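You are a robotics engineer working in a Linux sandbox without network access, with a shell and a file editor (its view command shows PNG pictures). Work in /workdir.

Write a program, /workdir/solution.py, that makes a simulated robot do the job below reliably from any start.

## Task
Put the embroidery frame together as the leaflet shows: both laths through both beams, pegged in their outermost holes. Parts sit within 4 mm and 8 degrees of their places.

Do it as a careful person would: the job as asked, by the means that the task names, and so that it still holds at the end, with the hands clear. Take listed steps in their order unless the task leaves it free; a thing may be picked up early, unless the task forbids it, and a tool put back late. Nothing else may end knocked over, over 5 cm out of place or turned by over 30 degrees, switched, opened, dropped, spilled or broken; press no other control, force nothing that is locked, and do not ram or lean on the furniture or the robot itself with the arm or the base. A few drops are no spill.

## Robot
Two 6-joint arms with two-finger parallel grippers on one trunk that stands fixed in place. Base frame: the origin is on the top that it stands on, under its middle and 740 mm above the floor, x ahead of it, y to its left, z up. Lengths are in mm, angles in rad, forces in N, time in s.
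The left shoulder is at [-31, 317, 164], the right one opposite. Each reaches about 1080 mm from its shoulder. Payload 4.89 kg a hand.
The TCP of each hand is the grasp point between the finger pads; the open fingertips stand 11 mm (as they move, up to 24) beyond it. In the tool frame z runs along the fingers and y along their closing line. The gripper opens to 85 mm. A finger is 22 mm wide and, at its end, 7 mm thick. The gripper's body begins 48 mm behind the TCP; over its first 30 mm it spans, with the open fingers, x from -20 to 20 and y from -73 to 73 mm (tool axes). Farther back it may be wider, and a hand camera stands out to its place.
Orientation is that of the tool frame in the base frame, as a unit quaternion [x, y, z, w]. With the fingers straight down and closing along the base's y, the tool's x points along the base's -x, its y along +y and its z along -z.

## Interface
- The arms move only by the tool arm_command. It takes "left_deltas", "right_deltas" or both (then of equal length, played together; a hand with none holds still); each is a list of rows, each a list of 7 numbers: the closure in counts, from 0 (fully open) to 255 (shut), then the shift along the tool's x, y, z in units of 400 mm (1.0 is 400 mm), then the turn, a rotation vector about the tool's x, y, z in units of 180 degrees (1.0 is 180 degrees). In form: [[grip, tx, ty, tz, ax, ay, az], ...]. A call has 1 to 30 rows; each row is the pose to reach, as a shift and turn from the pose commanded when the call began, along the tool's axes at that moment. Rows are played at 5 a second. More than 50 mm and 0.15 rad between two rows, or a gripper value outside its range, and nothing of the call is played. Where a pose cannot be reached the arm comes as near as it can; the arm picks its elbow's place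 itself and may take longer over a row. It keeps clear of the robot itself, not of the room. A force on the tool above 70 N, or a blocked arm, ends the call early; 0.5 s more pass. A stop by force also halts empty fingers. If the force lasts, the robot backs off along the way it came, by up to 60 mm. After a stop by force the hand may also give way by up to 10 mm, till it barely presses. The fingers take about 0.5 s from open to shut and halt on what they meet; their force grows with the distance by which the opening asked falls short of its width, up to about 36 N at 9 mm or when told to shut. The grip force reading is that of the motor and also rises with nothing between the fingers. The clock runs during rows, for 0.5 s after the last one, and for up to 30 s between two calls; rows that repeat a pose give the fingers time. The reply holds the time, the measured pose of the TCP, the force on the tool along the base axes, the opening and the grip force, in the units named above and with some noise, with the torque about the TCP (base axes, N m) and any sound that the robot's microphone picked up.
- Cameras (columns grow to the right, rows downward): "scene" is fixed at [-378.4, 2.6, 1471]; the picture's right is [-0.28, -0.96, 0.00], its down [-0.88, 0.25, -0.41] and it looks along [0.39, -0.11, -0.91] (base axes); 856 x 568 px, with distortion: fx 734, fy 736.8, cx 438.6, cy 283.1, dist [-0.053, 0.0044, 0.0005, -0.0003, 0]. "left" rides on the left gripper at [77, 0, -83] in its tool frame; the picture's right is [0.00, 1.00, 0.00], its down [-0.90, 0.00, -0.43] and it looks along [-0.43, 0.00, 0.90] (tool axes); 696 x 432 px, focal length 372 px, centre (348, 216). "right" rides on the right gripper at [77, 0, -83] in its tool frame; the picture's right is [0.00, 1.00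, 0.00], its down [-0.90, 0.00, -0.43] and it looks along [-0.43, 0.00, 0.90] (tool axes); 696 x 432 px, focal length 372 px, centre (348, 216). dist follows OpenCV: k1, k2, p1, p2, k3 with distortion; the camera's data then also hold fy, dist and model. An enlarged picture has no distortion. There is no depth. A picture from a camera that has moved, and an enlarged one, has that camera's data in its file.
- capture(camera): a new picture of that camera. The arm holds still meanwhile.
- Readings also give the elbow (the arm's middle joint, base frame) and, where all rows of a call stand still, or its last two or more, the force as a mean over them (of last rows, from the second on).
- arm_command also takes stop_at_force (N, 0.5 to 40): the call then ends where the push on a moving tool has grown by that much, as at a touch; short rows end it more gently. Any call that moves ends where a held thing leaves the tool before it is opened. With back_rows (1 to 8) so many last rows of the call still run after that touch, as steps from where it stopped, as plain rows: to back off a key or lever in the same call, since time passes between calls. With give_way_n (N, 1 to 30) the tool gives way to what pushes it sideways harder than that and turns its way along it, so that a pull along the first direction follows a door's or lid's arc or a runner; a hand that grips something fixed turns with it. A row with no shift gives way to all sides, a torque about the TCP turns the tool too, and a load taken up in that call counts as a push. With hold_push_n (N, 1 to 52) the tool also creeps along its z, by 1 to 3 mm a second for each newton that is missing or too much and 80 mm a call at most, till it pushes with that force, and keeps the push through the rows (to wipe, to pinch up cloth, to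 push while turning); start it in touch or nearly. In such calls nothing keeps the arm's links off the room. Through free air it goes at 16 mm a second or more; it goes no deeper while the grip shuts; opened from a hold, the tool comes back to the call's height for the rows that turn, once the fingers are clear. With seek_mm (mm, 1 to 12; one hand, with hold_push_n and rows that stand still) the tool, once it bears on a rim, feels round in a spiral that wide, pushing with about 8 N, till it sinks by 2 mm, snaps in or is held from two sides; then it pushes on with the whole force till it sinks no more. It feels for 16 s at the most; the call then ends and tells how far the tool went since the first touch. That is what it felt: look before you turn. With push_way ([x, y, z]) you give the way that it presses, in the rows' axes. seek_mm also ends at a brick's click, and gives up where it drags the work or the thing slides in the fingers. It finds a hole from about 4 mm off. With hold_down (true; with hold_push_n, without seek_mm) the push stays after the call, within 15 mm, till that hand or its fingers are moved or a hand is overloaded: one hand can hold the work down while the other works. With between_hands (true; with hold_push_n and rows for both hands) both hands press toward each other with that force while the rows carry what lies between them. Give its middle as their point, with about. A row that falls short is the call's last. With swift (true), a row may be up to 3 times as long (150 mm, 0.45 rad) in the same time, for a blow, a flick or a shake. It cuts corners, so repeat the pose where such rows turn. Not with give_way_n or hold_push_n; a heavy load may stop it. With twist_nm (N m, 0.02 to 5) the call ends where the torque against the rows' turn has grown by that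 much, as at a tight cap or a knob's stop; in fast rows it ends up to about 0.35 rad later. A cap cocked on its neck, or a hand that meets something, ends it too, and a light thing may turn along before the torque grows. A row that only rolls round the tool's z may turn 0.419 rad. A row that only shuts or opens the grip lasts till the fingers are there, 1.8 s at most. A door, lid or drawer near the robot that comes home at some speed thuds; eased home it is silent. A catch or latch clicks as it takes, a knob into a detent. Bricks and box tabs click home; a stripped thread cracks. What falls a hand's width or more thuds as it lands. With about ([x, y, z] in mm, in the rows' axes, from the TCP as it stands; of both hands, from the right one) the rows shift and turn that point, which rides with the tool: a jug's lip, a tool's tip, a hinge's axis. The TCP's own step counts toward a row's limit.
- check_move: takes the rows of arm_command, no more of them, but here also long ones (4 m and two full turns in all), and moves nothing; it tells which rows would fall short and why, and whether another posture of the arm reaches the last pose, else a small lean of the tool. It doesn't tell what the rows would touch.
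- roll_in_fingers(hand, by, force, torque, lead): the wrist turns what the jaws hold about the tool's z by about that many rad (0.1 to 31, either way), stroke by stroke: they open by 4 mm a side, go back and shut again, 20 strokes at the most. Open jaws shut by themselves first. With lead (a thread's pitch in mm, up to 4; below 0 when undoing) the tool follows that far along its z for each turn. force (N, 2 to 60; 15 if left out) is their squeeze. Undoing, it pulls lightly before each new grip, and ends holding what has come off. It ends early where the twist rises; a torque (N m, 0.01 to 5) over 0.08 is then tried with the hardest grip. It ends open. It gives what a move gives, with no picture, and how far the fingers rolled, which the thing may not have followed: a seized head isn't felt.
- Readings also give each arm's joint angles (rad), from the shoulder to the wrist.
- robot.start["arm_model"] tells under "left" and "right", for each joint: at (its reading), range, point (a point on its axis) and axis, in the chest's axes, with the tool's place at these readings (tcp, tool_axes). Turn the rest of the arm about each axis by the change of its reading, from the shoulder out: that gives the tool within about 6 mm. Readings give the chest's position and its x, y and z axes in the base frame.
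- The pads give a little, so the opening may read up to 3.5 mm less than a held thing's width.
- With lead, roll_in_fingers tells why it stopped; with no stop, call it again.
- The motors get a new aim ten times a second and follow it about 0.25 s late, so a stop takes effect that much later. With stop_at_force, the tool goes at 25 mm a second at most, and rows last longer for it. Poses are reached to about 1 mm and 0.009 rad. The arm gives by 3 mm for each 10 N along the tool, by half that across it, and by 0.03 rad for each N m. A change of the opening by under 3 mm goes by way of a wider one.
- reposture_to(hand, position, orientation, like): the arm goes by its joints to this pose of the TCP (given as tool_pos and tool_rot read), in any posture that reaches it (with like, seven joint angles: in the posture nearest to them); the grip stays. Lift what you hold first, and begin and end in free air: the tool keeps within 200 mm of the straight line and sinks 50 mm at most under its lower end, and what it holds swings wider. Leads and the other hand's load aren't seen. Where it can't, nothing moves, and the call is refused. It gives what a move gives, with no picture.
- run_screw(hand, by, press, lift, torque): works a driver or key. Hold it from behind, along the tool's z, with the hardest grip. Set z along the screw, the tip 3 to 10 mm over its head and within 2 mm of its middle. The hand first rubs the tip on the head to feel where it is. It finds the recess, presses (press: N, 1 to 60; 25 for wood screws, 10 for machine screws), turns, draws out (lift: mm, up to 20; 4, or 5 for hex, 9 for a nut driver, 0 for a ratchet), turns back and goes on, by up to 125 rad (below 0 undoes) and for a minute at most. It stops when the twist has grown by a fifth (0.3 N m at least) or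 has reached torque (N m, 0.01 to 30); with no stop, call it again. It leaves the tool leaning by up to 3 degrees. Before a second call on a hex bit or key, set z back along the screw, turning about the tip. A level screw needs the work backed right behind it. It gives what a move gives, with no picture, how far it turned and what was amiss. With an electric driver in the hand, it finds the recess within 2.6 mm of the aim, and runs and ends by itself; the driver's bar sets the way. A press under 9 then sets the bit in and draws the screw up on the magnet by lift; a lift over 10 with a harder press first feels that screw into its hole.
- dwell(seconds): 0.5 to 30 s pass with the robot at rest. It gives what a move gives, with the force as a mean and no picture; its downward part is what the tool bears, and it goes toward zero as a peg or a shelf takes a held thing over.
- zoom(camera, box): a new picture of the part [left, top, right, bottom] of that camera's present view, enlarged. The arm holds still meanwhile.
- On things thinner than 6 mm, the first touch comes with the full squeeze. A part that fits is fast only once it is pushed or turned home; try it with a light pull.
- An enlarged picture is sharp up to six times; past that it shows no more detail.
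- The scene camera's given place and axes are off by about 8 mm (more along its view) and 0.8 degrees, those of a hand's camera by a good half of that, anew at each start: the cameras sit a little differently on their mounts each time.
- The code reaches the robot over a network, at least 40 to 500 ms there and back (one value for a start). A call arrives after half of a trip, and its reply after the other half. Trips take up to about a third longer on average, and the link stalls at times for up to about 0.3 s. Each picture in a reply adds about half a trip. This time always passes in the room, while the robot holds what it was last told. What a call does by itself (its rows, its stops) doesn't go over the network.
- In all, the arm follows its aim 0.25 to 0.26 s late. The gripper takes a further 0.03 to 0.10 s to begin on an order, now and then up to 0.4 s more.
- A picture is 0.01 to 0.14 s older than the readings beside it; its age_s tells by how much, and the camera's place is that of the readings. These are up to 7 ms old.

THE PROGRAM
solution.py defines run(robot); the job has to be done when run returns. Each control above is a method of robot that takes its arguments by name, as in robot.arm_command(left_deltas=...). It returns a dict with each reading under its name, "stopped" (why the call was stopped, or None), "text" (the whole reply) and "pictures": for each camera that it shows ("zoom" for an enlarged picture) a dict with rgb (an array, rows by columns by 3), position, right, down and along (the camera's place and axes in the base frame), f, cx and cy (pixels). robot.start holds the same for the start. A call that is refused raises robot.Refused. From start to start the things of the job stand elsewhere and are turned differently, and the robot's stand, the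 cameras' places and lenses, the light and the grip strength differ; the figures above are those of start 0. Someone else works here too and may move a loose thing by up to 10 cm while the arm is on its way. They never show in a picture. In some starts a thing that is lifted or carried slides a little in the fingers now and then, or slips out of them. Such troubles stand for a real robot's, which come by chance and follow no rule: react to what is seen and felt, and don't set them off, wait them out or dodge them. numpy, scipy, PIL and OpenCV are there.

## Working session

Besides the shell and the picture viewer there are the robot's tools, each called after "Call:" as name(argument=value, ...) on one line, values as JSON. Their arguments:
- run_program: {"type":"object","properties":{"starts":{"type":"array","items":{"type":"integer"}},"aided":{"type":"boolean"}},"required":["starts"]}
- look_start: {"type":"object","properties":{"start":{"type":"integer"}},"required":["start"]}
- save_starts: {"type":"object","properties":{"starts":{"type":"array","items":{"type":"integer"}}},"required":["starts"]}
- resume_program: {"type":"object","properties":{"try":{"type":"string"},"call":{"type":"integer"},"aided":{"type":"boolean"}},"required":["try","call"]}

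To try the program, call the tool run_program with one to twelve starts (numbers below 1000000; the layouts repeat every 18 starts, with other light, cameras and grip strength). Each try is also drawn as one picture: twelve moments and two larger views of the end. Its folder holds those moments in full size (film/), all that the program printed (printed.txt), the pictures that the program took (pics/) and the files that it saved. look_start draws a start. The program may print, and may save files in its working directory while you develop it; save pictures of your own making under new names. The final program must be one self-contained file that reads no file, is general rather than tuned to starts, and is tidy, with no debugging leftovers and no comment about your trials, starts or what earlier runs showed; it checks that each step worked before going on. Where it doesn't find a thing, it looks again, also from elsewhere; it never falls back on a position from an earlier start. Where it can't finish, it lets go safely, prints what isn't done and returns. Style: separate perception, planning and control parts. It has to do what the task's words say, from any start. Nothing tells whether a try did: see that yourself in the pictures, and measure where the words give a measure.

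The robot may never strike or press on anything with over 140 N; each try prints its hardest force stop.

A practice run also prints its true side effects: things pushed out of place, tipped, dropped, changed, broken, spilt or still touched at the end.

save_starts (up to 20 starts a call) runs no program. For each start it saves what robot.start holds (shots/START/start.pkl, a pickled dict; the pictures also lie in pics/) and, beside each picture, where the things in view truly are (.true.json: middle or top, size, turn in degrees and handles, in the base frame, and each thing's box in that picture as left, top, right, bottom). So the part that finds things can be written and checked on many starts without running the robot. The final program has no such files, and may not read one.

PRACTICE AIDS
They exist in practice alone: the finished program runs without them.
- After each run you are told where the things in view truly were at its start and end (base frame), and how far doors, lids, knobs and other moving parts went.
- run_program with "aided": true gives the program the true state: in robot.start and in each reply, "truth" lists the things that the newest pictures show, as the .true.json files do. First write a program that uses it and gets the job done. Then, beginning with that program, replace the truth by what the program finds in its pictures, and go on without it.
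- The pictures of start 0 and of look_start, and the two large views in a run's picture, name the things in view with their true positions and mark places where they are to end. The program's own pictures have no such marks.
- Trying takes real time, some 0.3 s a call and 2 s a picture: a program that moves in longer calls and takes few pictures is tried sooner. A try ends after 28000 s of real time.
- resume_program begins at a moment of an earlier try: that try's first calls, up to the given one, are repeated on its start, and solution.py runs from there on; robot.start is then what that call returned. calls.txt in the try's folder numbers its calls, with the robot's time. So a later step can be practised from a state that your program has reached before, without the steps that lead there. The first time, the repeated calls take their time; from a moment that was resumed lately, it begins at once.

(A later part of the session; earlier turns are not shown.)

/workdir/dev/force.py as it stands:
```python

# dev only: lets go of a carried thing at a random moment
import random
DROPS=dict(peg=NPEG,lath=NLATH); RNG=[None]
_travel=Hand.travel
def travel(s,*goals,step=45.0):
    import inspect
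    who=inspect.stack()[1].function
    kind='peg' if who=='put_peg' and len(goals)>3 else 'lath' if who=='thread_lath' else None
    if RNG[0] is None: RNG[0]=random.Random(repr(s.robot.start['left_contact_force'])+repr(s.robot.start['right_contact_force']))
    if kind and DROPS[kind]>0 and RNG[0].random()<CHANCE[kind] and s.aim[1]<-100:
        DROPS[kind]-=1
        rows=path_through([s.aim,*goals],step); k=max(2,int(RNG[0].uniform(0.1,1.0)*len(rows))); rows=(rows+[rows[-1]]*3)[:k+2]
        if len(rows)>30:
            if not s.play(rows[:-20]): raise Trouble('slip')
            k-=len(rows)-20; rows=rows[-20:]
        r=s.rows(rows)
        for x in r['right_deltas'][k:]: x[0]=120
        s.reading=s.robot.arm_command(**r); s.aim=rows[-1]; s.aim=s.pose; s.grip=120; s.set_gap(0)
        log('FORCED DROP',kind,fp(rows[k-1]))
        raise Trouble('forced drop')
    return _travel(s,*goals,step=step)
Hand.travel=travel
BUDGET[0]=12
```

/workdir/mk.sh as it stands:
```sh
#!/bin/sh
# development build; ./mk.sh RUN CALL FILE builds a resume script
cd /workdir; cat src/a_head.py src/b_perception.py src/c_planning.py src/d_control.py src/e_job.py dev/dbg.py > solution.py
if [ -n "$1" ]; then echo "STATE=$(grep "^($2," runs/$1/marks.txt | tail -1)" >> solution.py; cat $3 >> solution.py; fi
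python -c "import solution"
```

Call:
run_program(starts=[402,404,410,411,412,413,414,415,416,417,418,419], aided=true)

```text
start 402: the program ran to its end; ended at 676 s after 411 calls; force stops 0; side effects: none; picture: runs/059_start402/film.png
truly, at the start (base frame, mm): frame beam middle [81.0, 140.0, 13.0], turned -74.0 degrees; frame beam middle [101.0, 277.0, 13.0], turned -74.0 degrees; frame lath middle [126.0, -161.0, 24.0], turned -93.0 degrees; frame lath middle [123.0, -213.0, 24.0], turned -93.0 degrees; brass peg middle [46.0, -267.0, 32.0], turned 87.0 degrees; brass peg middle [96.0, -269.0, 32.0], turned 87.0 degrees; brass peg middle [145.0, -272.0, 32.0], turned 87.0 degrees; brass peg middle [195.0, -274.0, 32.0], turned 87.0 degrees; frame leaflet middle [479.0, 122.0, 133.0], turned -103.0 degrees; lath board middle [123.0, -216.0, 17.0], turned -93.0 degrees
truly, at the end (base frame, mm): frame beam middle [137.0, 194.0, 13.0], turned -90.0 degrees; frame beam middle [137.0, 226.0, 13.0], turned -90.0 degrees; frame lath middle [41.0, 179.0, 13.0], turned 179.0 degrees; frame lath middle [232.0, 183.0, 13.0], turned 180.0 degrees; brass peg middle [46.0, -267.0, 32.0], turned 87.0 degrees; brass peg middle [96.0, -269.0, 32.0], turned 87.0 degrees; brass peg middle [145.0, -272.0, 32.0], turned 87.0 degrees; brass peg middle [195.0, -274.0, 32.0], turned 87.0 degrees; lath board middle [123.0, -216.0, 17.0], turned -93.0 degrees; yellow t-shirt middle [322.0, -444.0, 9.0], its own corners (two of the hem, then the upper outer ends) [[388.0, -323.0, 2.0], [381.0, -324.0, 16.0], [459.0, -425.0, 9.0], [468.0, -435.0, 10.0]], the middle of its top edge [226.0, -347.0, 23.0], 32% lying open; frame leaflet middle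 [479.0, 122.0, 133.0], turned -103.0 degrees
Trouble: the right hand met something on its way down
Trouble: forced drop
Trouble: forced drop
Trouble: forced drop
The frame is put together.

start 404: the program ran to its end; ended at 459 s after 240 calls; force stops 0; side effects: none; picture: runs/059_start404/film.png
truly, at the start (base frame, mm): frame beam middle [158.0, 124.0, 13.0], turned -66.0 degrees; frame beam middle [143.0, 268.0, 13.0], turned -83.0 degrees; frame lath middle [108.0, -160.0, 24.0], turned -90.0 degrees; frame lath middle [108.0, -212.0, 24.0], turned -90.0 degrees; brass peg middle [33.0, -270.0, 32.0], turned 90.0 degrees; brass peg middle [83.0, -270.0, 32.0], turned 90.0 degrees; brass peg middle [133.0, -270.0, 32.0], turned 90.0 degrees; frame leaflet middle [470.0, 152.0, 133.0], turned -96.0 degrees; yellow t-shirt middle [322.0, -444.0, 9.0], its own corners (two of the hem, then the upper outer ends) [[388.0, -323.0, 2.0], [381.0, -324.0, 16.0], [459.0, -425.0, 9.0], [468.0, -435.0, 10.0]], the middle of its top edge [226.0, -347.0, 23.0], 32% lying open
truly, at the end (base frame, mm): frame beam middle [139.0, 196.0, 13.0], turned -90.0 degrees; frame beam middle [140.0, 228.0, 13.0], turned -90.0 degrees; frame lath middle [45.0, 184.0, 13.0], turned -179.0 degrees; frame lath middle [235.0, 185.0, 13.0], turned -180.0 degrees; brass peg middle [33.0, -270.0, 32.0], turned 90.0 degrees; brass peg middle [83.0, -270.0, 32.0], turned 90.0 degrees; brass peg middle [133.0, -270.0, 32.0], turned 90.0 degrees; brass peg middle [183.0, -270.0, 32.0], turned 90.0 degrees; lath board middle [108.0, -215.0, 17.0], turned -90.0 degrees; yellow t-shirt middle [322.0, -444.0, 9.0], its own corners (two of the hem, then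 the upper outer ends) [[388.0, -323.0, 2.0], [381.0, -324.0, 16.0], [459.0, -425.0, 9.0], [468.0, -435.0, 10.0]], the middle of its top edge [226.0, -347.0, 23.0], 32% lying open; frame leaflet middle [470.0, 152.0, 133.0], turned -96.0 degrees
Trouble: forced drop
The frame is put together.

start 410: the program ran to its end; ended at 697 s after 376 calls; force stops 0; side effects: none; picture: runs/059_start410/film.png
truly, at the start (base frame, mm): frame beam middle [84.0, 112.0, 13.0], turned -100.0 degrees; frame beam middle [94.0, 272.0, 13.0], turned -68.0 degrees; frame lath middle [108.0, -160.0, 24.0], turned -90.0 degrees; frame lath middle [108.0, -212.0, 24.0], turned -90.0 degrees; brass peg middle [33.0, -270.0, 32.0], turned 90.0 degrees; brass peg middle [83.0, -270.0, 32.0], turned 90.0 degrees; brass peg middle [133.0, -270.0, 32.0], turned 90.0 degrees; brass peg middle [183.0, -270.0, 32.0], turned 90.0 degrees; frame leaflet middle [429.0, 34.0, 133.0], turned -100.0 degrees; yellow t-shirt middle [322.0, -444.0, 9.0], its own corners (two of the hem, then the upper outer ends) [[388.0, -323.0, 2.0], [381.0, -324.0, 16.0], [459.0, -425.0, 9.0], [468.0, -435.0, 10.0]], the middle of its top edge [226.0, -347.0, 23.0], 32% lying open
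truly, at the end (base frame, mm): frame beam middle [138.0, 197.0, 13.0], turned -90.0 degrees; frame beam middle [138.0, 229.0, 13.0], turned -90.0 degrees; frame lath middle [43.0, 186.0, 13.0], turned -179.0 degrees; frame lath middle [233.0, 184.0, 13.0], turned -180.0 degrees; brass peg middle [33.0, -270.0, 32.0], turned 90.0 degrees; brass peg middle [83.0, -270.0, 32.0], turned 90.0 degrees; brass peg middle [133.0, -270.0, 32.0], turned 90.0 degrees; brass peg middle [183.0, -270.0, 32.0], turned 90.0 degrees; lath board middle [108.0, -215.0, 17.0], turned -90.0 degrees; frame leaflet middle [429.0, 34.0, 133.0], turned -100.0 degrees; yellow t-shirt middle [322.0, -444.0, 9.0], its own corners (two of the hem, then the upper outer ends) [[388.0, -323.0, 2.0], [381.0, -324.0, 16.0], [459.0, -425.0, 9.0], [468.0, -435.0, 10.0]], the middle of its top edge [226.0, -347.0, 23.0], 32% lying open
Trouble: forced drop
Trouble: forced drop
Trouble: forced drop
The frame is put together.

start 411: the program ran to its end; ended at 831 s after 472 calls; force stops 0; side effects: none; picture: runs/059_start411/film.png
truly, at the start (base frame, mm): frame beam middle [107.0, 121.0, 13.0], turned -97.0 degrees; frame beam middle [99.0, 300.0, 13.0], turned -81.0 degrees; frame lath middle [108.0, -160.0, 24.0], turned -90.0 degrees; frame lath middle [108.0, -212.0, 24.0], turned -90.0 degrees; brass peg middle [33.0, -270.0, 32.0], turned 90.0 degrees; brass peg middle [83.0, -270.0, 32.0], turned 90.0 degrees; brass peg middle [133.0, -270.0, 32.0], turned 90.0 degrees; brass peg middle [183.0, -270.0, 32.0], turned 90.0 degrees; frame leaflet middle [413.0, 82.0, 133.0], turned -90.0 degrees; yellow t-shirt middle [322.0, -444.0, 9.0], its own corners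 (two of the hem, then the upper outer ends) [[388.0, -323.0, 2.0], [381.0, -325.0, 16.0], [459.0, -425.0, 9.0], [468.0, -435.0, 10.0]], the middle of its top edge [226.0, -347.0, 23.0], 32% lying open; lath board middle [108.0, -215.0, 17.0], turned -90.0 degrees
truly, at the end (base frame, mm): frame beam middle [137.0, 196.0, 13.0], turned -90.0 degrees; frame beam middle [137.0, 228.0, 13.0], turned -90.0 degrees; frame lath middle [43.0, 185.0, 13.0], turned -180.0 degrees; frame lath middle [232.0, 187.0, 13.0], turned -180.0 degrees; brass peg middle [35.0, -269.0, 32.0], turned 91.0 degrees; brass peg middle [85.0, -268.0, 32.0], turned 91.0 degrees; brass peg middle [134.0, -268.0, 32.0], turned 91.0 degrees; brass peg middle [184.0, -268.0, 32.0], turned 91.0 degrees; lath board middle [109.0, -213.0, 17.0], turned -89.0 degrees; frame leaflet middle [413.0, 82.0, 133.0], turned -90.0 degrees; yellow t-shirt middle [322.0, -444.0, 9.0], its own corners (two of the hem, then the upper outer ends) [[388.0, -323.0, 2.0], [381.0, -325.0, 16.0], [459.0, -425.0, 9.0], [468.0, -435.0, 10.0]], the middle of its top edge [226.0, -347.0, 23.0], 32% lying open
Trouble: forced drop
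Trouble: the right hand met something on its way down
Trouble: the right hand met something on its way down
Trouble: the right hand met something on its way down
Trouble: the right fingers are 0 mm apart, not 20 mm
Trouble: forced drop
Trouble: the right fingers are 0 mm apart, not 20 mm
Trouble: forced drop
The frame is put together.

start 412: the program ran to its end; ended at 359 s after 198 calls; force stops 0; side effects: none; picture: runs/059_start412/film.png
truly, at the start (base frame, mm): frame beam middle [71.0, 129.0, 13.0], turned -68.0 degrees; frame beam middle [146.0, 304.0, 13.0], turned -102.0 degrees; frame lath middle [108.0, -160.0, 24.0], turned -90.0 degrees; frame lath middle [108.0, -212.0, 24.0], turned -90.0 degrees; brass peg middle [33.0, -270.0, 32.0], turned 90.0 degrees; brass peg middle [83.0, -270.0, 32.0], turned 90.0 degrees; brass peg middle [133.0, -270.0, 32.0], turned 90.0 degrees; brass peg middle [183.0, -270.0, 32.0], turned 90.0 degrees; frame leaflet middle [457.0, 65.0, 133.0], turned -80.0 degrees
truly, at the end (base frame, mm): frame beam middle [138.0, 197.0, 13.0], turned -90.0 degrees; frame beam middle [138.0, 229.0, 13.0], turned -90.0 degrees; frame lath middle [43.0, 185.0, 13.0], turned 180.0 degrees; frame lath middle [233.0, 185.0, 13.0], turned 179.0 degrees; brass peg middle [33.0, -270.0, 32.0], turned 90.0 degrees; brass peg middle [83.0, -270.0, 32.0], turned 90.0 degrees; brass peg middle [133.0, -270.0, 32.0], turned 90.0 degrees; brass peg middle [183.0, -270.0, 32.0], turned 90.0 degrees; lath board middle [108.0, -215.0, 17.0], turned -90.0 degrees; frame leaflet middle [457.0, 65.0, 133.0], turned -80.0 degrees; yellow t-shirt middle [322.0, -444.0, 9.0], its own corners (two of the hem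, then the upper outer ends) [[388.0, -323.0, 2.0], [381.0, -324.0, 16.0], [459.0, -425.0, 9.0], [468.0, -435.0, 10.0]], the middle of its top edge [226.0, -347.0, 23.0], 32% lying open
The frame is put together.

start 413: the program ran to its end; ended at 339 s after 207 calls; force stops 0; side effects: none; picture: runs/059_start413/film.png
truly, at the start (base frame, mm): frame beam middle [130.0, 141.0, 13.0], turned -113.0 degrees; frame beam middle [82.0, 291.0, 13.0], turned -80.0 degrees; frame lath middle [108.0, -160.0, 24.0], turned -90.0 degrees; frame lath middle [108.0, -212.0, 24.0], turned -90.0 degrees; brass peg middle [83.0, -270.0, 32.0], turned 90.0 degrees; brass peg middle [133.0, -270.0, 32.0], turned 90.0 degrees; brass peg middle [183.0, -270.0, 32.0], turned 90.0 degrees; frame leaflet middle [463.0, 96.0, 133.0], turned -108.0 degrees; yellow t-shirt middle [322.0, -444.0, 9.0], its own corners (two of the hem, then the upper outer ends) [[388.0, -323.0, 2.0], [381.0, -324.0, 16.0], [459.0, -425.0, 9.0], [468.0, -435.0, 10.0]], the middle of its top edge [226.0, -347.0, 23.0], 32% lying open
truly, at the end (base frame, mm): frame beam middle [138.0, 196.0, 13.0], turned -90.0 degrees; frame beam middle [138.0, 229.0, 13.0], turned -90.0 degrees; frame lath middle [44.0, 185.0, 13.0], turned -180.0 degrees; frame lath middle [233.0, 186.0, 13.0], turned -179.0 degrees; brass peg middle [33.0, -270.0, 32.0], turned 90.0 degrees; brass peg middle [83.0, -270.0, 32.0], turned 90.0 degrees; brass peg middle [133.0, -270.0, 32.0], turned 90.0 degrees; brass peg middle [183.0, -270.0, 32.0], turned 90.0 degrees; lath board middle [108.0, -215.0, 17.0], turned -90.0 degrees; frame leaflet middle [463.0, 96.0, 133.0], turned -108.0 degrees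; yellow t-shirt middle [322.0, -444.0, 9.0], its own corners (two of the hem, then the upper outer ends) [[388.0, -323.0, 2.0], [381.0, -324.0, 16.0], [459.0, -425.0, 9.0], [468.0, -435.0, 10.0]], the middle of its top edge [226.0, -347.0, 23.0], 32% lying open
Trouble: the right hand met something on its way down
The frame is put together.

start 414: the program ran to its end; ended at 310 s after 179 calls; force stops 0; side effects: none; picture: runs/059_start414/film.png
truly, at the start (base frame, mm): frame beam middle [139.0, 130.0, 13.0], turned -72.0 degrees; frame beam middle [66.0, 289.0, 13.0], turned -81.0 degrees; frame lath middle [108.0, -160.0, 24.0], turned -90.0 degrees; frame lath middle [108.0, -212.0, 24.0], turned -90.0 degrees; brass peg middle [33.0, -270.0, 32.0], turned 90.0 degrees; brass peg middle [83.0, -270.0, 32.0], turned 90.0 degrees; brass peg middle [133.0, -270.0, 32.0], turned 90.0 degrees; brass peg middle [183.0, -270.0, 32.0], turned 90.0 degrees; frame leaflet middle [403.0, -11.0, 133.0], turned -83.0 degrees; yellow t-shirt middle [322.0, -444.0, 9.0], its own corners (two of the hem, then the upper outer ends) [[388.0, -323.0, 2.0], [381.0, -324.0, 16.0], [459.0, -425.0, 9.0], [468.0, -435.0, 10.0]], the middle of its top edge [226.0, -347.0, 23.0], 32% lying open
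truly, at the end (base frame, mm): frame beam middle [137.0, 196.0, 13.0], turned -90.0 degrees; frame beam middle [137.0, 228.0, 13.0], turned -90.0 degrees; frame lath middle [42.0, 184.0, 13.0], turned -179.0 degrees; frame lath middle [232.0, 185.0, 13.0], turned 180.0 degrees; brass peg middle [33.0, -270.0, 32.0], turned 90.0 degrees; brass peg middle [83.0, -270.0, 32.0], turned 90.0 degrees; brass peg middle [133.0, -270.0, 32.0], turned 90.0 degrees; brass peg middle [183.0, -270.0, 32.0], turned 90.0 degrees; lath board middle [108.0, -215.0, 17.0], turned -90.0 degrees; frame leaflet middle [403.0, -11.0, 133.0], turned -83.0 degrees; yellow t-shirt middle [322.0, -444.0, 9.0], its own corners (two of the hem, then the upper outer ends) [[388.0, -323.0, 2.0], [381.0, -324.0, 16.0], [459.0, -425.0, 9.0], [468.0, -435.0, 10.0]], the middle of its top edge [226.0, -347.0, 23.0], 32% lying open
The frame is put together.

start 415: the program ran to its end; ended at 612 s after 336 calls; force stops 0; side effects: none; picture: runs/059_start415/film.png
truly, at the start (base frame, mm): frame beam middle [82.0, 149.0, 13.0], turned -111.0 degrees; frame beam middle [127.0, 298.0, 13.0], turned -89.0 degrees; frame lath middle [108.0, -160.0, 24.0], turned -90.0 degrees; frame lath middle [108.0, -212.0, 24.0], turned -90.0 degrees; brass peg middle [33.0, -270.0, 32.0], turned 90.0 degrees; brass peg middle [83.0, -270.0, 32.0], turned 90.0 degrees; brass peg middle [133.0, -270.0, 32.0], turned 90.0 degrees; brass peg middle [183.0, -270.0, 32.0], turned 90.0 degrees; yellow t-shirt middle [322.0, -444.0, 9.0], its own corners (two of the hem, then the upper outer ends) [[388.0, -323.0, 2.0], [381.0, -324.0, 16.0], [459.0, -425.0, 9.0], [468.0, -435.0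, 10.0]], the middle of its top edge [226.0, -347.0, 23.0], 32% lying open; frame leaflet middle [410.0, 156.0, 133.0], turned -98.0 degrees
truly, at the end (base frame, mm): frame beam middle [137.0, 196.0, 13.0], turned -90.0 degrees; frame beam middle [137.0, 228.0, 13.0], turned -90.0 degrees; frame lath middle [42.0, 185.0, 13.0], turned -180.0 degrees; frame lath middle [232.0, 184.0, 13.0], turned 180.0 degrees; brass peg middle [33.0, -270.0, 32.0], turned 90.0 degrees; brass peg middle [83.0, -270.0, 32.0], turned 90.0 degrees; brass peg middle [133.0, -270.0, 32.0], turned 90.0 degrees; brass peg middle [183.0, -270.0, 32.0], turned 90.0 degrees; lath board middle [108.0, -215.0, 17.0], turned -90.0 degrees; frame leaflet middle [410.0, 156.0, 133.0], turned -98.0 degrees; yellow t-shirt middle [322.0, -444.0, 9.0], its own corners (two of the hem, then the upper outer ends) [[388.0, -323.0, 2.0], [381.0, -324.0, 16.0], [459.0, -425.0, 9.0], [468.0, -435.0, 10.0]], the middle of its top edge [226.0, -347.0, 23.0], 32% lying open
Trouble: forced drop
Trouble: forced drop
Trouble: forced drop
The frame is put together.

start 416: the program ran to its end; ended at 649 s after 374 calls; force stops 0; side effects: none; picture: runs/059_start416/film.png
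truly, at the start (base frame, mm): frame beam middle [114.0, 121.0, 13.0], turned -80.0 degrees; frame beam middle [145.0, 292.0, 13.0], turned -74.0 degrees; frame lath middle [137.0, -162.0, 24.0], turned -91.0 degrees; frame lath middle [137.0, -214.0, 24.0], turned -91.0 degrees; brass peg middle [61.0, -271.0, 32.0], turned 89.0 degrees; brass peg middle [111.0, -271.0, 32.0], turned 89.0 degrees; brass peg middle [161.0, -272.0, 32.0], turned 89.0 degrees; brass peg middle [211.0, -273.0, 32.0], turned 89.0 degrees; frame leaflet middle [459.0, 84.0, 133.0], turned -85.0 degrees
truly, at the end (base frame, mm): frame beam middle [136.0, 201.0, 13.0], turned -92.0 degrees; frame beam middle [137.0, 233.0, 13.0], turned -92.0 degrees; frame lath middle [42.0, 184.0, 12.0], turned 180.0 degrees; frame lath middle [231.0, 185.0, 13.0], turned 178.0 degrees; brass peg middle [61.0, -271.0, 32.0], turned 89.0 degrees; brass peg middle [111.0, -271.0, 32.0], turned 89.0 degrees; brass peg middle [161.0, -272.0, 32.0], turned 89.0 degrees; brass peg middle [211.0, -273.0, 32.0], turned 89.0 degrees; lath board middle [137.0, -217.0, 17.0], turned -91.0 degrees; frame leaflet middle [459.0, 84.0, 133.0], turned -85.0 degrees; yellow t-shirt middle [322.0, -444.0, 9.0], its own corners (two of the hem, then the upper outer ends) [[388.0, -323.0, 2.0], [381.0, -324.0, 16.0], [459.0, -425.0, 9.0], [468.0, -435.0, 10.0]], the middle of its top edge [226.0, -347.0, 23.0], 32% lying open
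Trouble: forced drop
Trouble: forced drop
Trouble: forced drop
The frame is put together.

start 417: the program ran to its end; ended at 721 s after 337 calls; force stops 0; side effects: none; picture: runs/059_start417/film.png
truly, at the start (base frame, mm): frame beam middle [96.0, 140.0, 13.0], turned -68.0 degrees; frame beam middle [62.0, 275.0, 13.0], turned -72.0 degrees; frame lath middle [109.0, -160.0, 24.0], turned -91.0 degrees; frame lath middle [108.0, -212.0, 24.0], turned -91.0 degrees; brass peg middle [33.0, -269.0, 32.0], turned 89.0 degrees; brass peg middle [83.0, -269.0, 32.0], turned 89.0 degrees; brass peg middle [133.0, -270.0, 32.0], turned 89.0 degrees; brass peg middle [183.0, -271.0, 32.0], turned 89.0 degrees; frame leaflet middle [429.0, 2.0, 133.0], turned -87.0 degrees; yellow t-shirt middle [322.0, -444.0, 9.0], its own corners (two of the hem, then the upper outer ends) [[388.0, -323.0, 2.0], [381.0, -324.0, 16.0], [459.0, -425.0, 9.0], [468.0, -435.0, 10.0]], the middle of its top edge [226.0, -347.0, 23.0], 32% lying open
truly, at the end (base frame, mm): frame beam middle [138.0, 196.0, 13.0], turned -90.0 degrees; frame beam middle [138.0, 228.0, 13.0], turned -90.0 degrees; frame lath middle [43.0, 186.0, 13.0], turned 180.0 degrees; frame lath middle [233.0, 184.0, 13.0], turned -180.0 degrees; brass peg middle [33.0, -267.0, 32.0], turned 89.0 degrees; brass peg middle [83.0, -268.0, 32.0], turned 89.0 degrees; brass peg middle [133.0, -269.0, 32.0], turned 89.0 degrees; brass peg middle [183.0, -269.0, 32.0], turned 89.0 degrees; lath board middle [109.0, -214.0, 17.0], turned -91.0 degrees; frame leaflet middle [429.0, 2.0, 133.0], turned -87.0 degrees; yellow t-shirt middle [322.0, -444.0, 9.0], its own corners (two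 of the hem, then the upper outer ends) [[388.0, -323.0, 2.0], [381.0, -324.0, 16.0], [459.0, -425.0, 9.0], [468.0, -435.0, 10.0]], the middle of its top edge [226.0, -347.0, 23.0], 32% lying open
Trouble: the right fingers are 0 mm apart, not 32 mm
Trouble: forced drop
Trouble: forced drop
Trouble: forced drop
The frame is put together.

start 418: the program ran to its end; ended at 633 s after 325 calls; force stops 0; side effects: none; picture: runs/059_start418/film.png
truly, at the start (base frame, mm): frame beam middle [101.0, 155.0, 13.0], turned -89.0 degrees; frame beam middle [127.0, 297.0, 13.0], turned -92.0 degrees; frame lath middle [106.0, -161.0, 24.0], turned -90.0 degrees; frame lath middle [106.0, -213.0, 24.0], turned -90.0 degrees; brass peg middle [30.0, -271.0, 32.0], turned 90.0 degrees; brass peg middle [80.0, -271.0, 32.0], turned 90.0 degrees; brass peg middle [130.0, -271.0, 32.0], turned 90.0 degrees; brass peg middle [180.0, -271.0, 32.0], turned 90.0 degrees; frame leaflet middle [443.0, 65.0, 133.0], turned -72.0 degrees; yellow t-shirt middle [322.0, -444.0, 9.0], its own corners (two of the hem, then the upper outer ends) [[388.0, -323.0, 2.0], [381.0, -324.0, 16.0], [459.0, -425.0, 9.0], [468.0, -435.0, 10.0]], the middle of its top edge [226.0, -347.0, 23.0], 32% lying open
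truly, at the end (base frame, mm): frame beam middle [138.0, 195.0, 13.0], turned -90.0 degrees; frame beam middle [138.0, 227.0, 13.0], turned -90.0 degrees; frame lath middle [44.0, 185.0, 13.0], turned -180.0 degrees; frame lath middle [234.0, 184.0, 13.0], turned -180.0 degrees; brass peg middle [30.0, -271.0, 32.0], turned 90.0 degrees; brass peg middle [80.0, -271.0, 32.0], turned 90.0 degrees; brass peg middle [130.0, -271.0, 32.0], turned 90.0 degrees; brass peg middle [180.0, -271.0, 32.0], turned 90.0 degrees; lath board middle [106.0, -216.0, 17.0], turned -90.0 degrees; frame leaflet middle [443.0, 65.0, 133.0], turned -72.0 degrees; yellow t-shirt middle [322.0, -444.0, 9.0], its own corners (two of the hem, then the upper outer ends) [[388.0, -323.0, 2.0], [381.0, -324.0, 16.0], [459.0, -425.0, 9.0], [468.0, -435.0, 10.0]], the middle of its top edge [226.0, -347.0, 23.0], 32% lying open
Trouble: forced drop
Trouble: forced drop
Trouble: forced drop
The frame is put together.

start 419: the program ran to its end; ended at 777 s after 379 calls; force stops 0; side effects: none; picture: runs/059_start419/film.png
truly, at the start (base frame, mm): frame beam middle [94.0, 142.0, 13.0], turned -100.0 degrees; frame beam middle [100.0, 294.0, 13.0], turned -85.0 degrees; frame lath middle [106.0, -155.0, 24.0], turned -92.0 degrees; frame lath middle [104.0, -207.0, 24.0], turned -92.0 degrees; brass peg middle [27.0, -262.0, 32.0], turned 88.0 degrees; brass peg middle [77.0, -264.0, 32.0], turned 88.0 degrees; brass peg middle [127.0, -266.0, 32.0], turned 88.0 degrees; brass peg middle [177.0, -268.0, 32.0], turned 88.0 degrees; frame leaflet middle [416.0, 44.0, 133.0], turned -79.0 degrees; yellow t-shirt middle [322.0, -444.0, 9.0], its own corners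 (two of the hem, then the upper outer ends) [[388.0, -323.0, 2.0], [381.0, -324.0, 16.0], [459.0, -425.0, 9.0], [468.0, -435.0, 10.0]], the middle of its top edge [226.0, -347.0, 23.0], 32% lying open; lath board middle [104.0, -210.0, 17.0], turned -92.0 degrees
truly, at the end (base frame, mm): frame beam middle [136.0, 196.0, 13.0], turned -90.0 degrees; frame beam middle [136.0, 228.0, 13.0], turned -90.0 degrees; frame lath middle [41.0, 184.0, 13.0], turned -180.0 degrees; frame lath middle [232.0, 187.0, 13.0], turned -179.0 degrees; brass peg middle [27.0, -262.0, 32.0], turned 88.0 degrees; brass peg middle [77.0, -264.0, 32.0], turned 88.0 degrees; brass peg middle [127.0, -266.0, 32.0], turned 88.0 degrees; brass peg middle [177.0, -268.0, 32.0], turned 88.0 degrees; lath board middle [104.0, -210.0, 17.0], turned -92.0 degrees; frame leaflet middle [416.0, 44.0, 133.0], turned -79.0 degrees; yellow t-shirt middle [322.0, -444.0, 9.0], its own corners (two of the hem, then the upper outer ends) [[388.0, -323.0, 2.0], [381.0, -324.0, 16.0], [459.0, -425.0, 9.0], [468.0, -435.0, 10.0]], the middle of its top edge [226.0, -347.0, 23.0], 32% lying open
Trouble: forced drop
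Trouble: forced drop
Trouble: the right hand met something on its way down
Trouble: forced drop
The frame is put together.
```

```bash
cd /workdir; for d in runs/059_*; do awk -v d=$d '/MARK/{m=$4} /FORCED DROP/{printf "%s step %s %s %s | ", substr(d,15), m, $6,$7}' $d/log.txt; done; echo; grep -h "left" runs/059_*/log.txt runs/057_*/log.txt runs/056_*/log.txt| cut -c1-200 | head -30; grep -n "" runs/058_start402/calls.txt | head -12
```

```text
402 step 2 [192.38 -7.64 | 402 step 2 [191.64 -7.57 | 402 step 2 [181.94 -54.58 | 404 step 2 [172.26 -99.24 | 410 step 2 [178.82 -72.10 | 410 step 2 [172.69 -100.63 | 410 step 2 [175.82 -82.08 | 411 step 2 [152.73 -143.75 | 411 step 3 [92.20 -138.80 | 411 step 3 [110.74 -119.67 | 415 step 2 [144.98 -161.00 | 415 step 2 [154.06 -143.92 | 415 step 2 [162.21 -127.04 | 416 step 3 [132.04 39.91 | 416 step 3 [132.67 39.49 | 416 step 3 [136.38 -99.66 | 417 step 3 [130.58 -99.50 | 417 step 3 [111.49 -119.38 | 417 step 3 [141.03 -19.54 | 418 step 2 [189.65 -34.27 | 418 step 2 [170.30 -110.29 | 418 step 2 [187.41 -43.49 | 419 step 2 [137.48 -168.16 | 419 step 2 [194.76 -4.16 | 419 step 2 [181.13 -60.94 | 
#148 215s OFF left [0.40 -0.10 -6.30 | 0.16 0.00 -0.00]
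#1 6s OFF left [-2.00 6.30 0.10 | 0.00 0.16 -0.00]
#336 577s STOP right [74.00 -159.30 75.10 | 0.91 27.77 0.13] for [73.63 -159.34 100.19 | 0.81 27.98 0.01]  (right hand): the held thing left the tool; the commanded  [-0.2  0.6 -0.3]
#373 648s OFF left [1.00 18.70 -0.40 | -1.94 0.32 0.01]
#137 233s STOP left [177.00 218.30 24.80 | 5.75 26.04 0.08] for [187.34 255.65 23.31 | 9.95 25.75 -0.11]  (left hand): the force on the tool changed by as much as w [-2.1  0.3  6.7]
#218 396s OFF left [-1.40 -6.70 1.60 | 0.49 -0.08 -0.08]
#508 891s STOP right [226.60 78.70 96.00 | -90.16 29.74 0.29] for [231.15 82.55 95.20 | -90.00 30.00 0.00] 0 (right hand): the held thing left the tool; the commanded [ 0.8  0.4 -0.3]
#590 1061s STOP right [165.80 -73.90 94.80 | 17.87 30.37 0.52] for [165.00 -5.56 95.00 | -70.02 29.87 0.01] 9 (right hand): the held thing left the tool; the commanded [ 0.4 -0.7  0.3]
#422 723s STOP right [165.30 -55.30 95.30 | 26.45 30.25 0.04] for [107.06 169.47 95.00 | -30.00 30.15 0.00] 7 (right hand): the held thing left the tool; the commanded [ 0.5  0.1 -1.1]
#231 332s STOP left [188.70 262.90 23.00 | 5.83 25.92 -0.28] for [189.02 252.93 24.71 | 9.43 26.22 0.05]  [ 0.5 -0.2 -0.7]
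1:1 6.4 s arm_command
2:2 10.6 s arm_command
3:3 14.4 s arm_command
4:4 14.4 s capture
5:5 18.2 s arm_command
6:6 18.3 s capture
7:7 20.1 s arm_command
8:8 20.2 s capture
9:9 24.0 s arm_command
10:10 24.1 s capture
11:11 25.9 s arm_command
12:12 25.9 s capture
```

```bash
cd /workdir; grep -l "STOP left" runs/05[679]_*/log.txt; f=$(grep -l "#231 332s STOP left" runs/05[679]_*/log.txt); grep -B5 -A4 "STOP left" $f | cut -c1-220; tail -8 runs/059_start416/log.txt | cut -c1-220
```

```text
runs/056_start204/log.txt
runs/057_start302/log.txt
#220 317s grip [37.52 143.30 30.45 | -83.33 28.00 0.00]
#223 321s stroke 130.6421886353611 [ 0.8 -0.1  0.3]
#225 323s STOP right [34.00 157.80 52.00 | -83.66 27.01 -0.36] for [34.57 157.83 71.93 | -83.58 26.95 -0.07]  [-0.4  0.  -0.5]
#229 327s depth 130.39308538987524 (29.95 201.53 -83.73d z16.0) <30 202 12 y-174 t1> <217 237 13 y-174 t0>
#229 327s MARK 4
#231 332s STOP left [188.70 262.90 23.00 | 5.83 25.92 -0.28] for [189.02 252.93 24.71 | 9.43 26.22 0.05]  [ 0.5 -0.2 -0.7]
#239 355s MARK 5
#241 358s frame (137.22 197.49 -1.21d z26.0) (139.29 229.47 -1.20d z26.0) rel [ -1.4  -32.01] [127.71 114.18] <137 197 13 y-91 t0> <139 229 13 y-91 t0> <41 172 12 y178 t1> <232 182 13 y177 t0>
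#245 367s STOP right [137.60 230.40 49.90 | -1.26 -0.34 -0.12] for [138.08 229.77 44.84 | -1.25 -0.11 -0.22] 7 (right hand): the force on the tool changed by as much as [ 0.8 -0.2  0.4]
#246 370s dragged [-0.6 -4.3 13.7] [137.60 255.30 49.90 | -1.03 -0.23 -0.12]
#347 602s stroke 107.84253698598026 [-0.6  0.2 -0.4] [-0.35 5.42 1.15 | 0.05 -0.98 -0.09]
#352 608s depth 107.95025288628312 (37.09 177.70 -80.37d z16.0) <37 178 12 y-170 t1> <220 233 13 y-172 t0>
#357 614s grip [44.50 133.99 30.45 | -80.37 28.00 0.00]
#358 615s set [-0.30 -0.89 1.45 | 0.08 -0.68 -0.11] [ 0.3  0.5 -0.1]
#360 618s stroke 130.09234037458907 [-0.3 -0.6 -0.9] [-3.60 21.51 2.05 | 0.18 -0.67 -0.13]
#365 623s depth 130.43770112159086 (33.31 199.87 -80.46d z16.0) <33 200 12 y-170 t1> <220 233 13 y-172 t0>
#365 623s MARK 4
#373 648s OFF left [1.00 18.70 -0.40 | -1.94 0.32 0.01]
```

```bash
cd /workdir; ./mk.sh && (echo "NPEG,NLATH,CHANCE=3,0,dict(peg=0.55,lath=0)"; cat dev/force.py; echo "BUDGET[0]=16; CALLS[0]=2200") >> solution.py; python -c "import solution"
```

```text
(no output)
```

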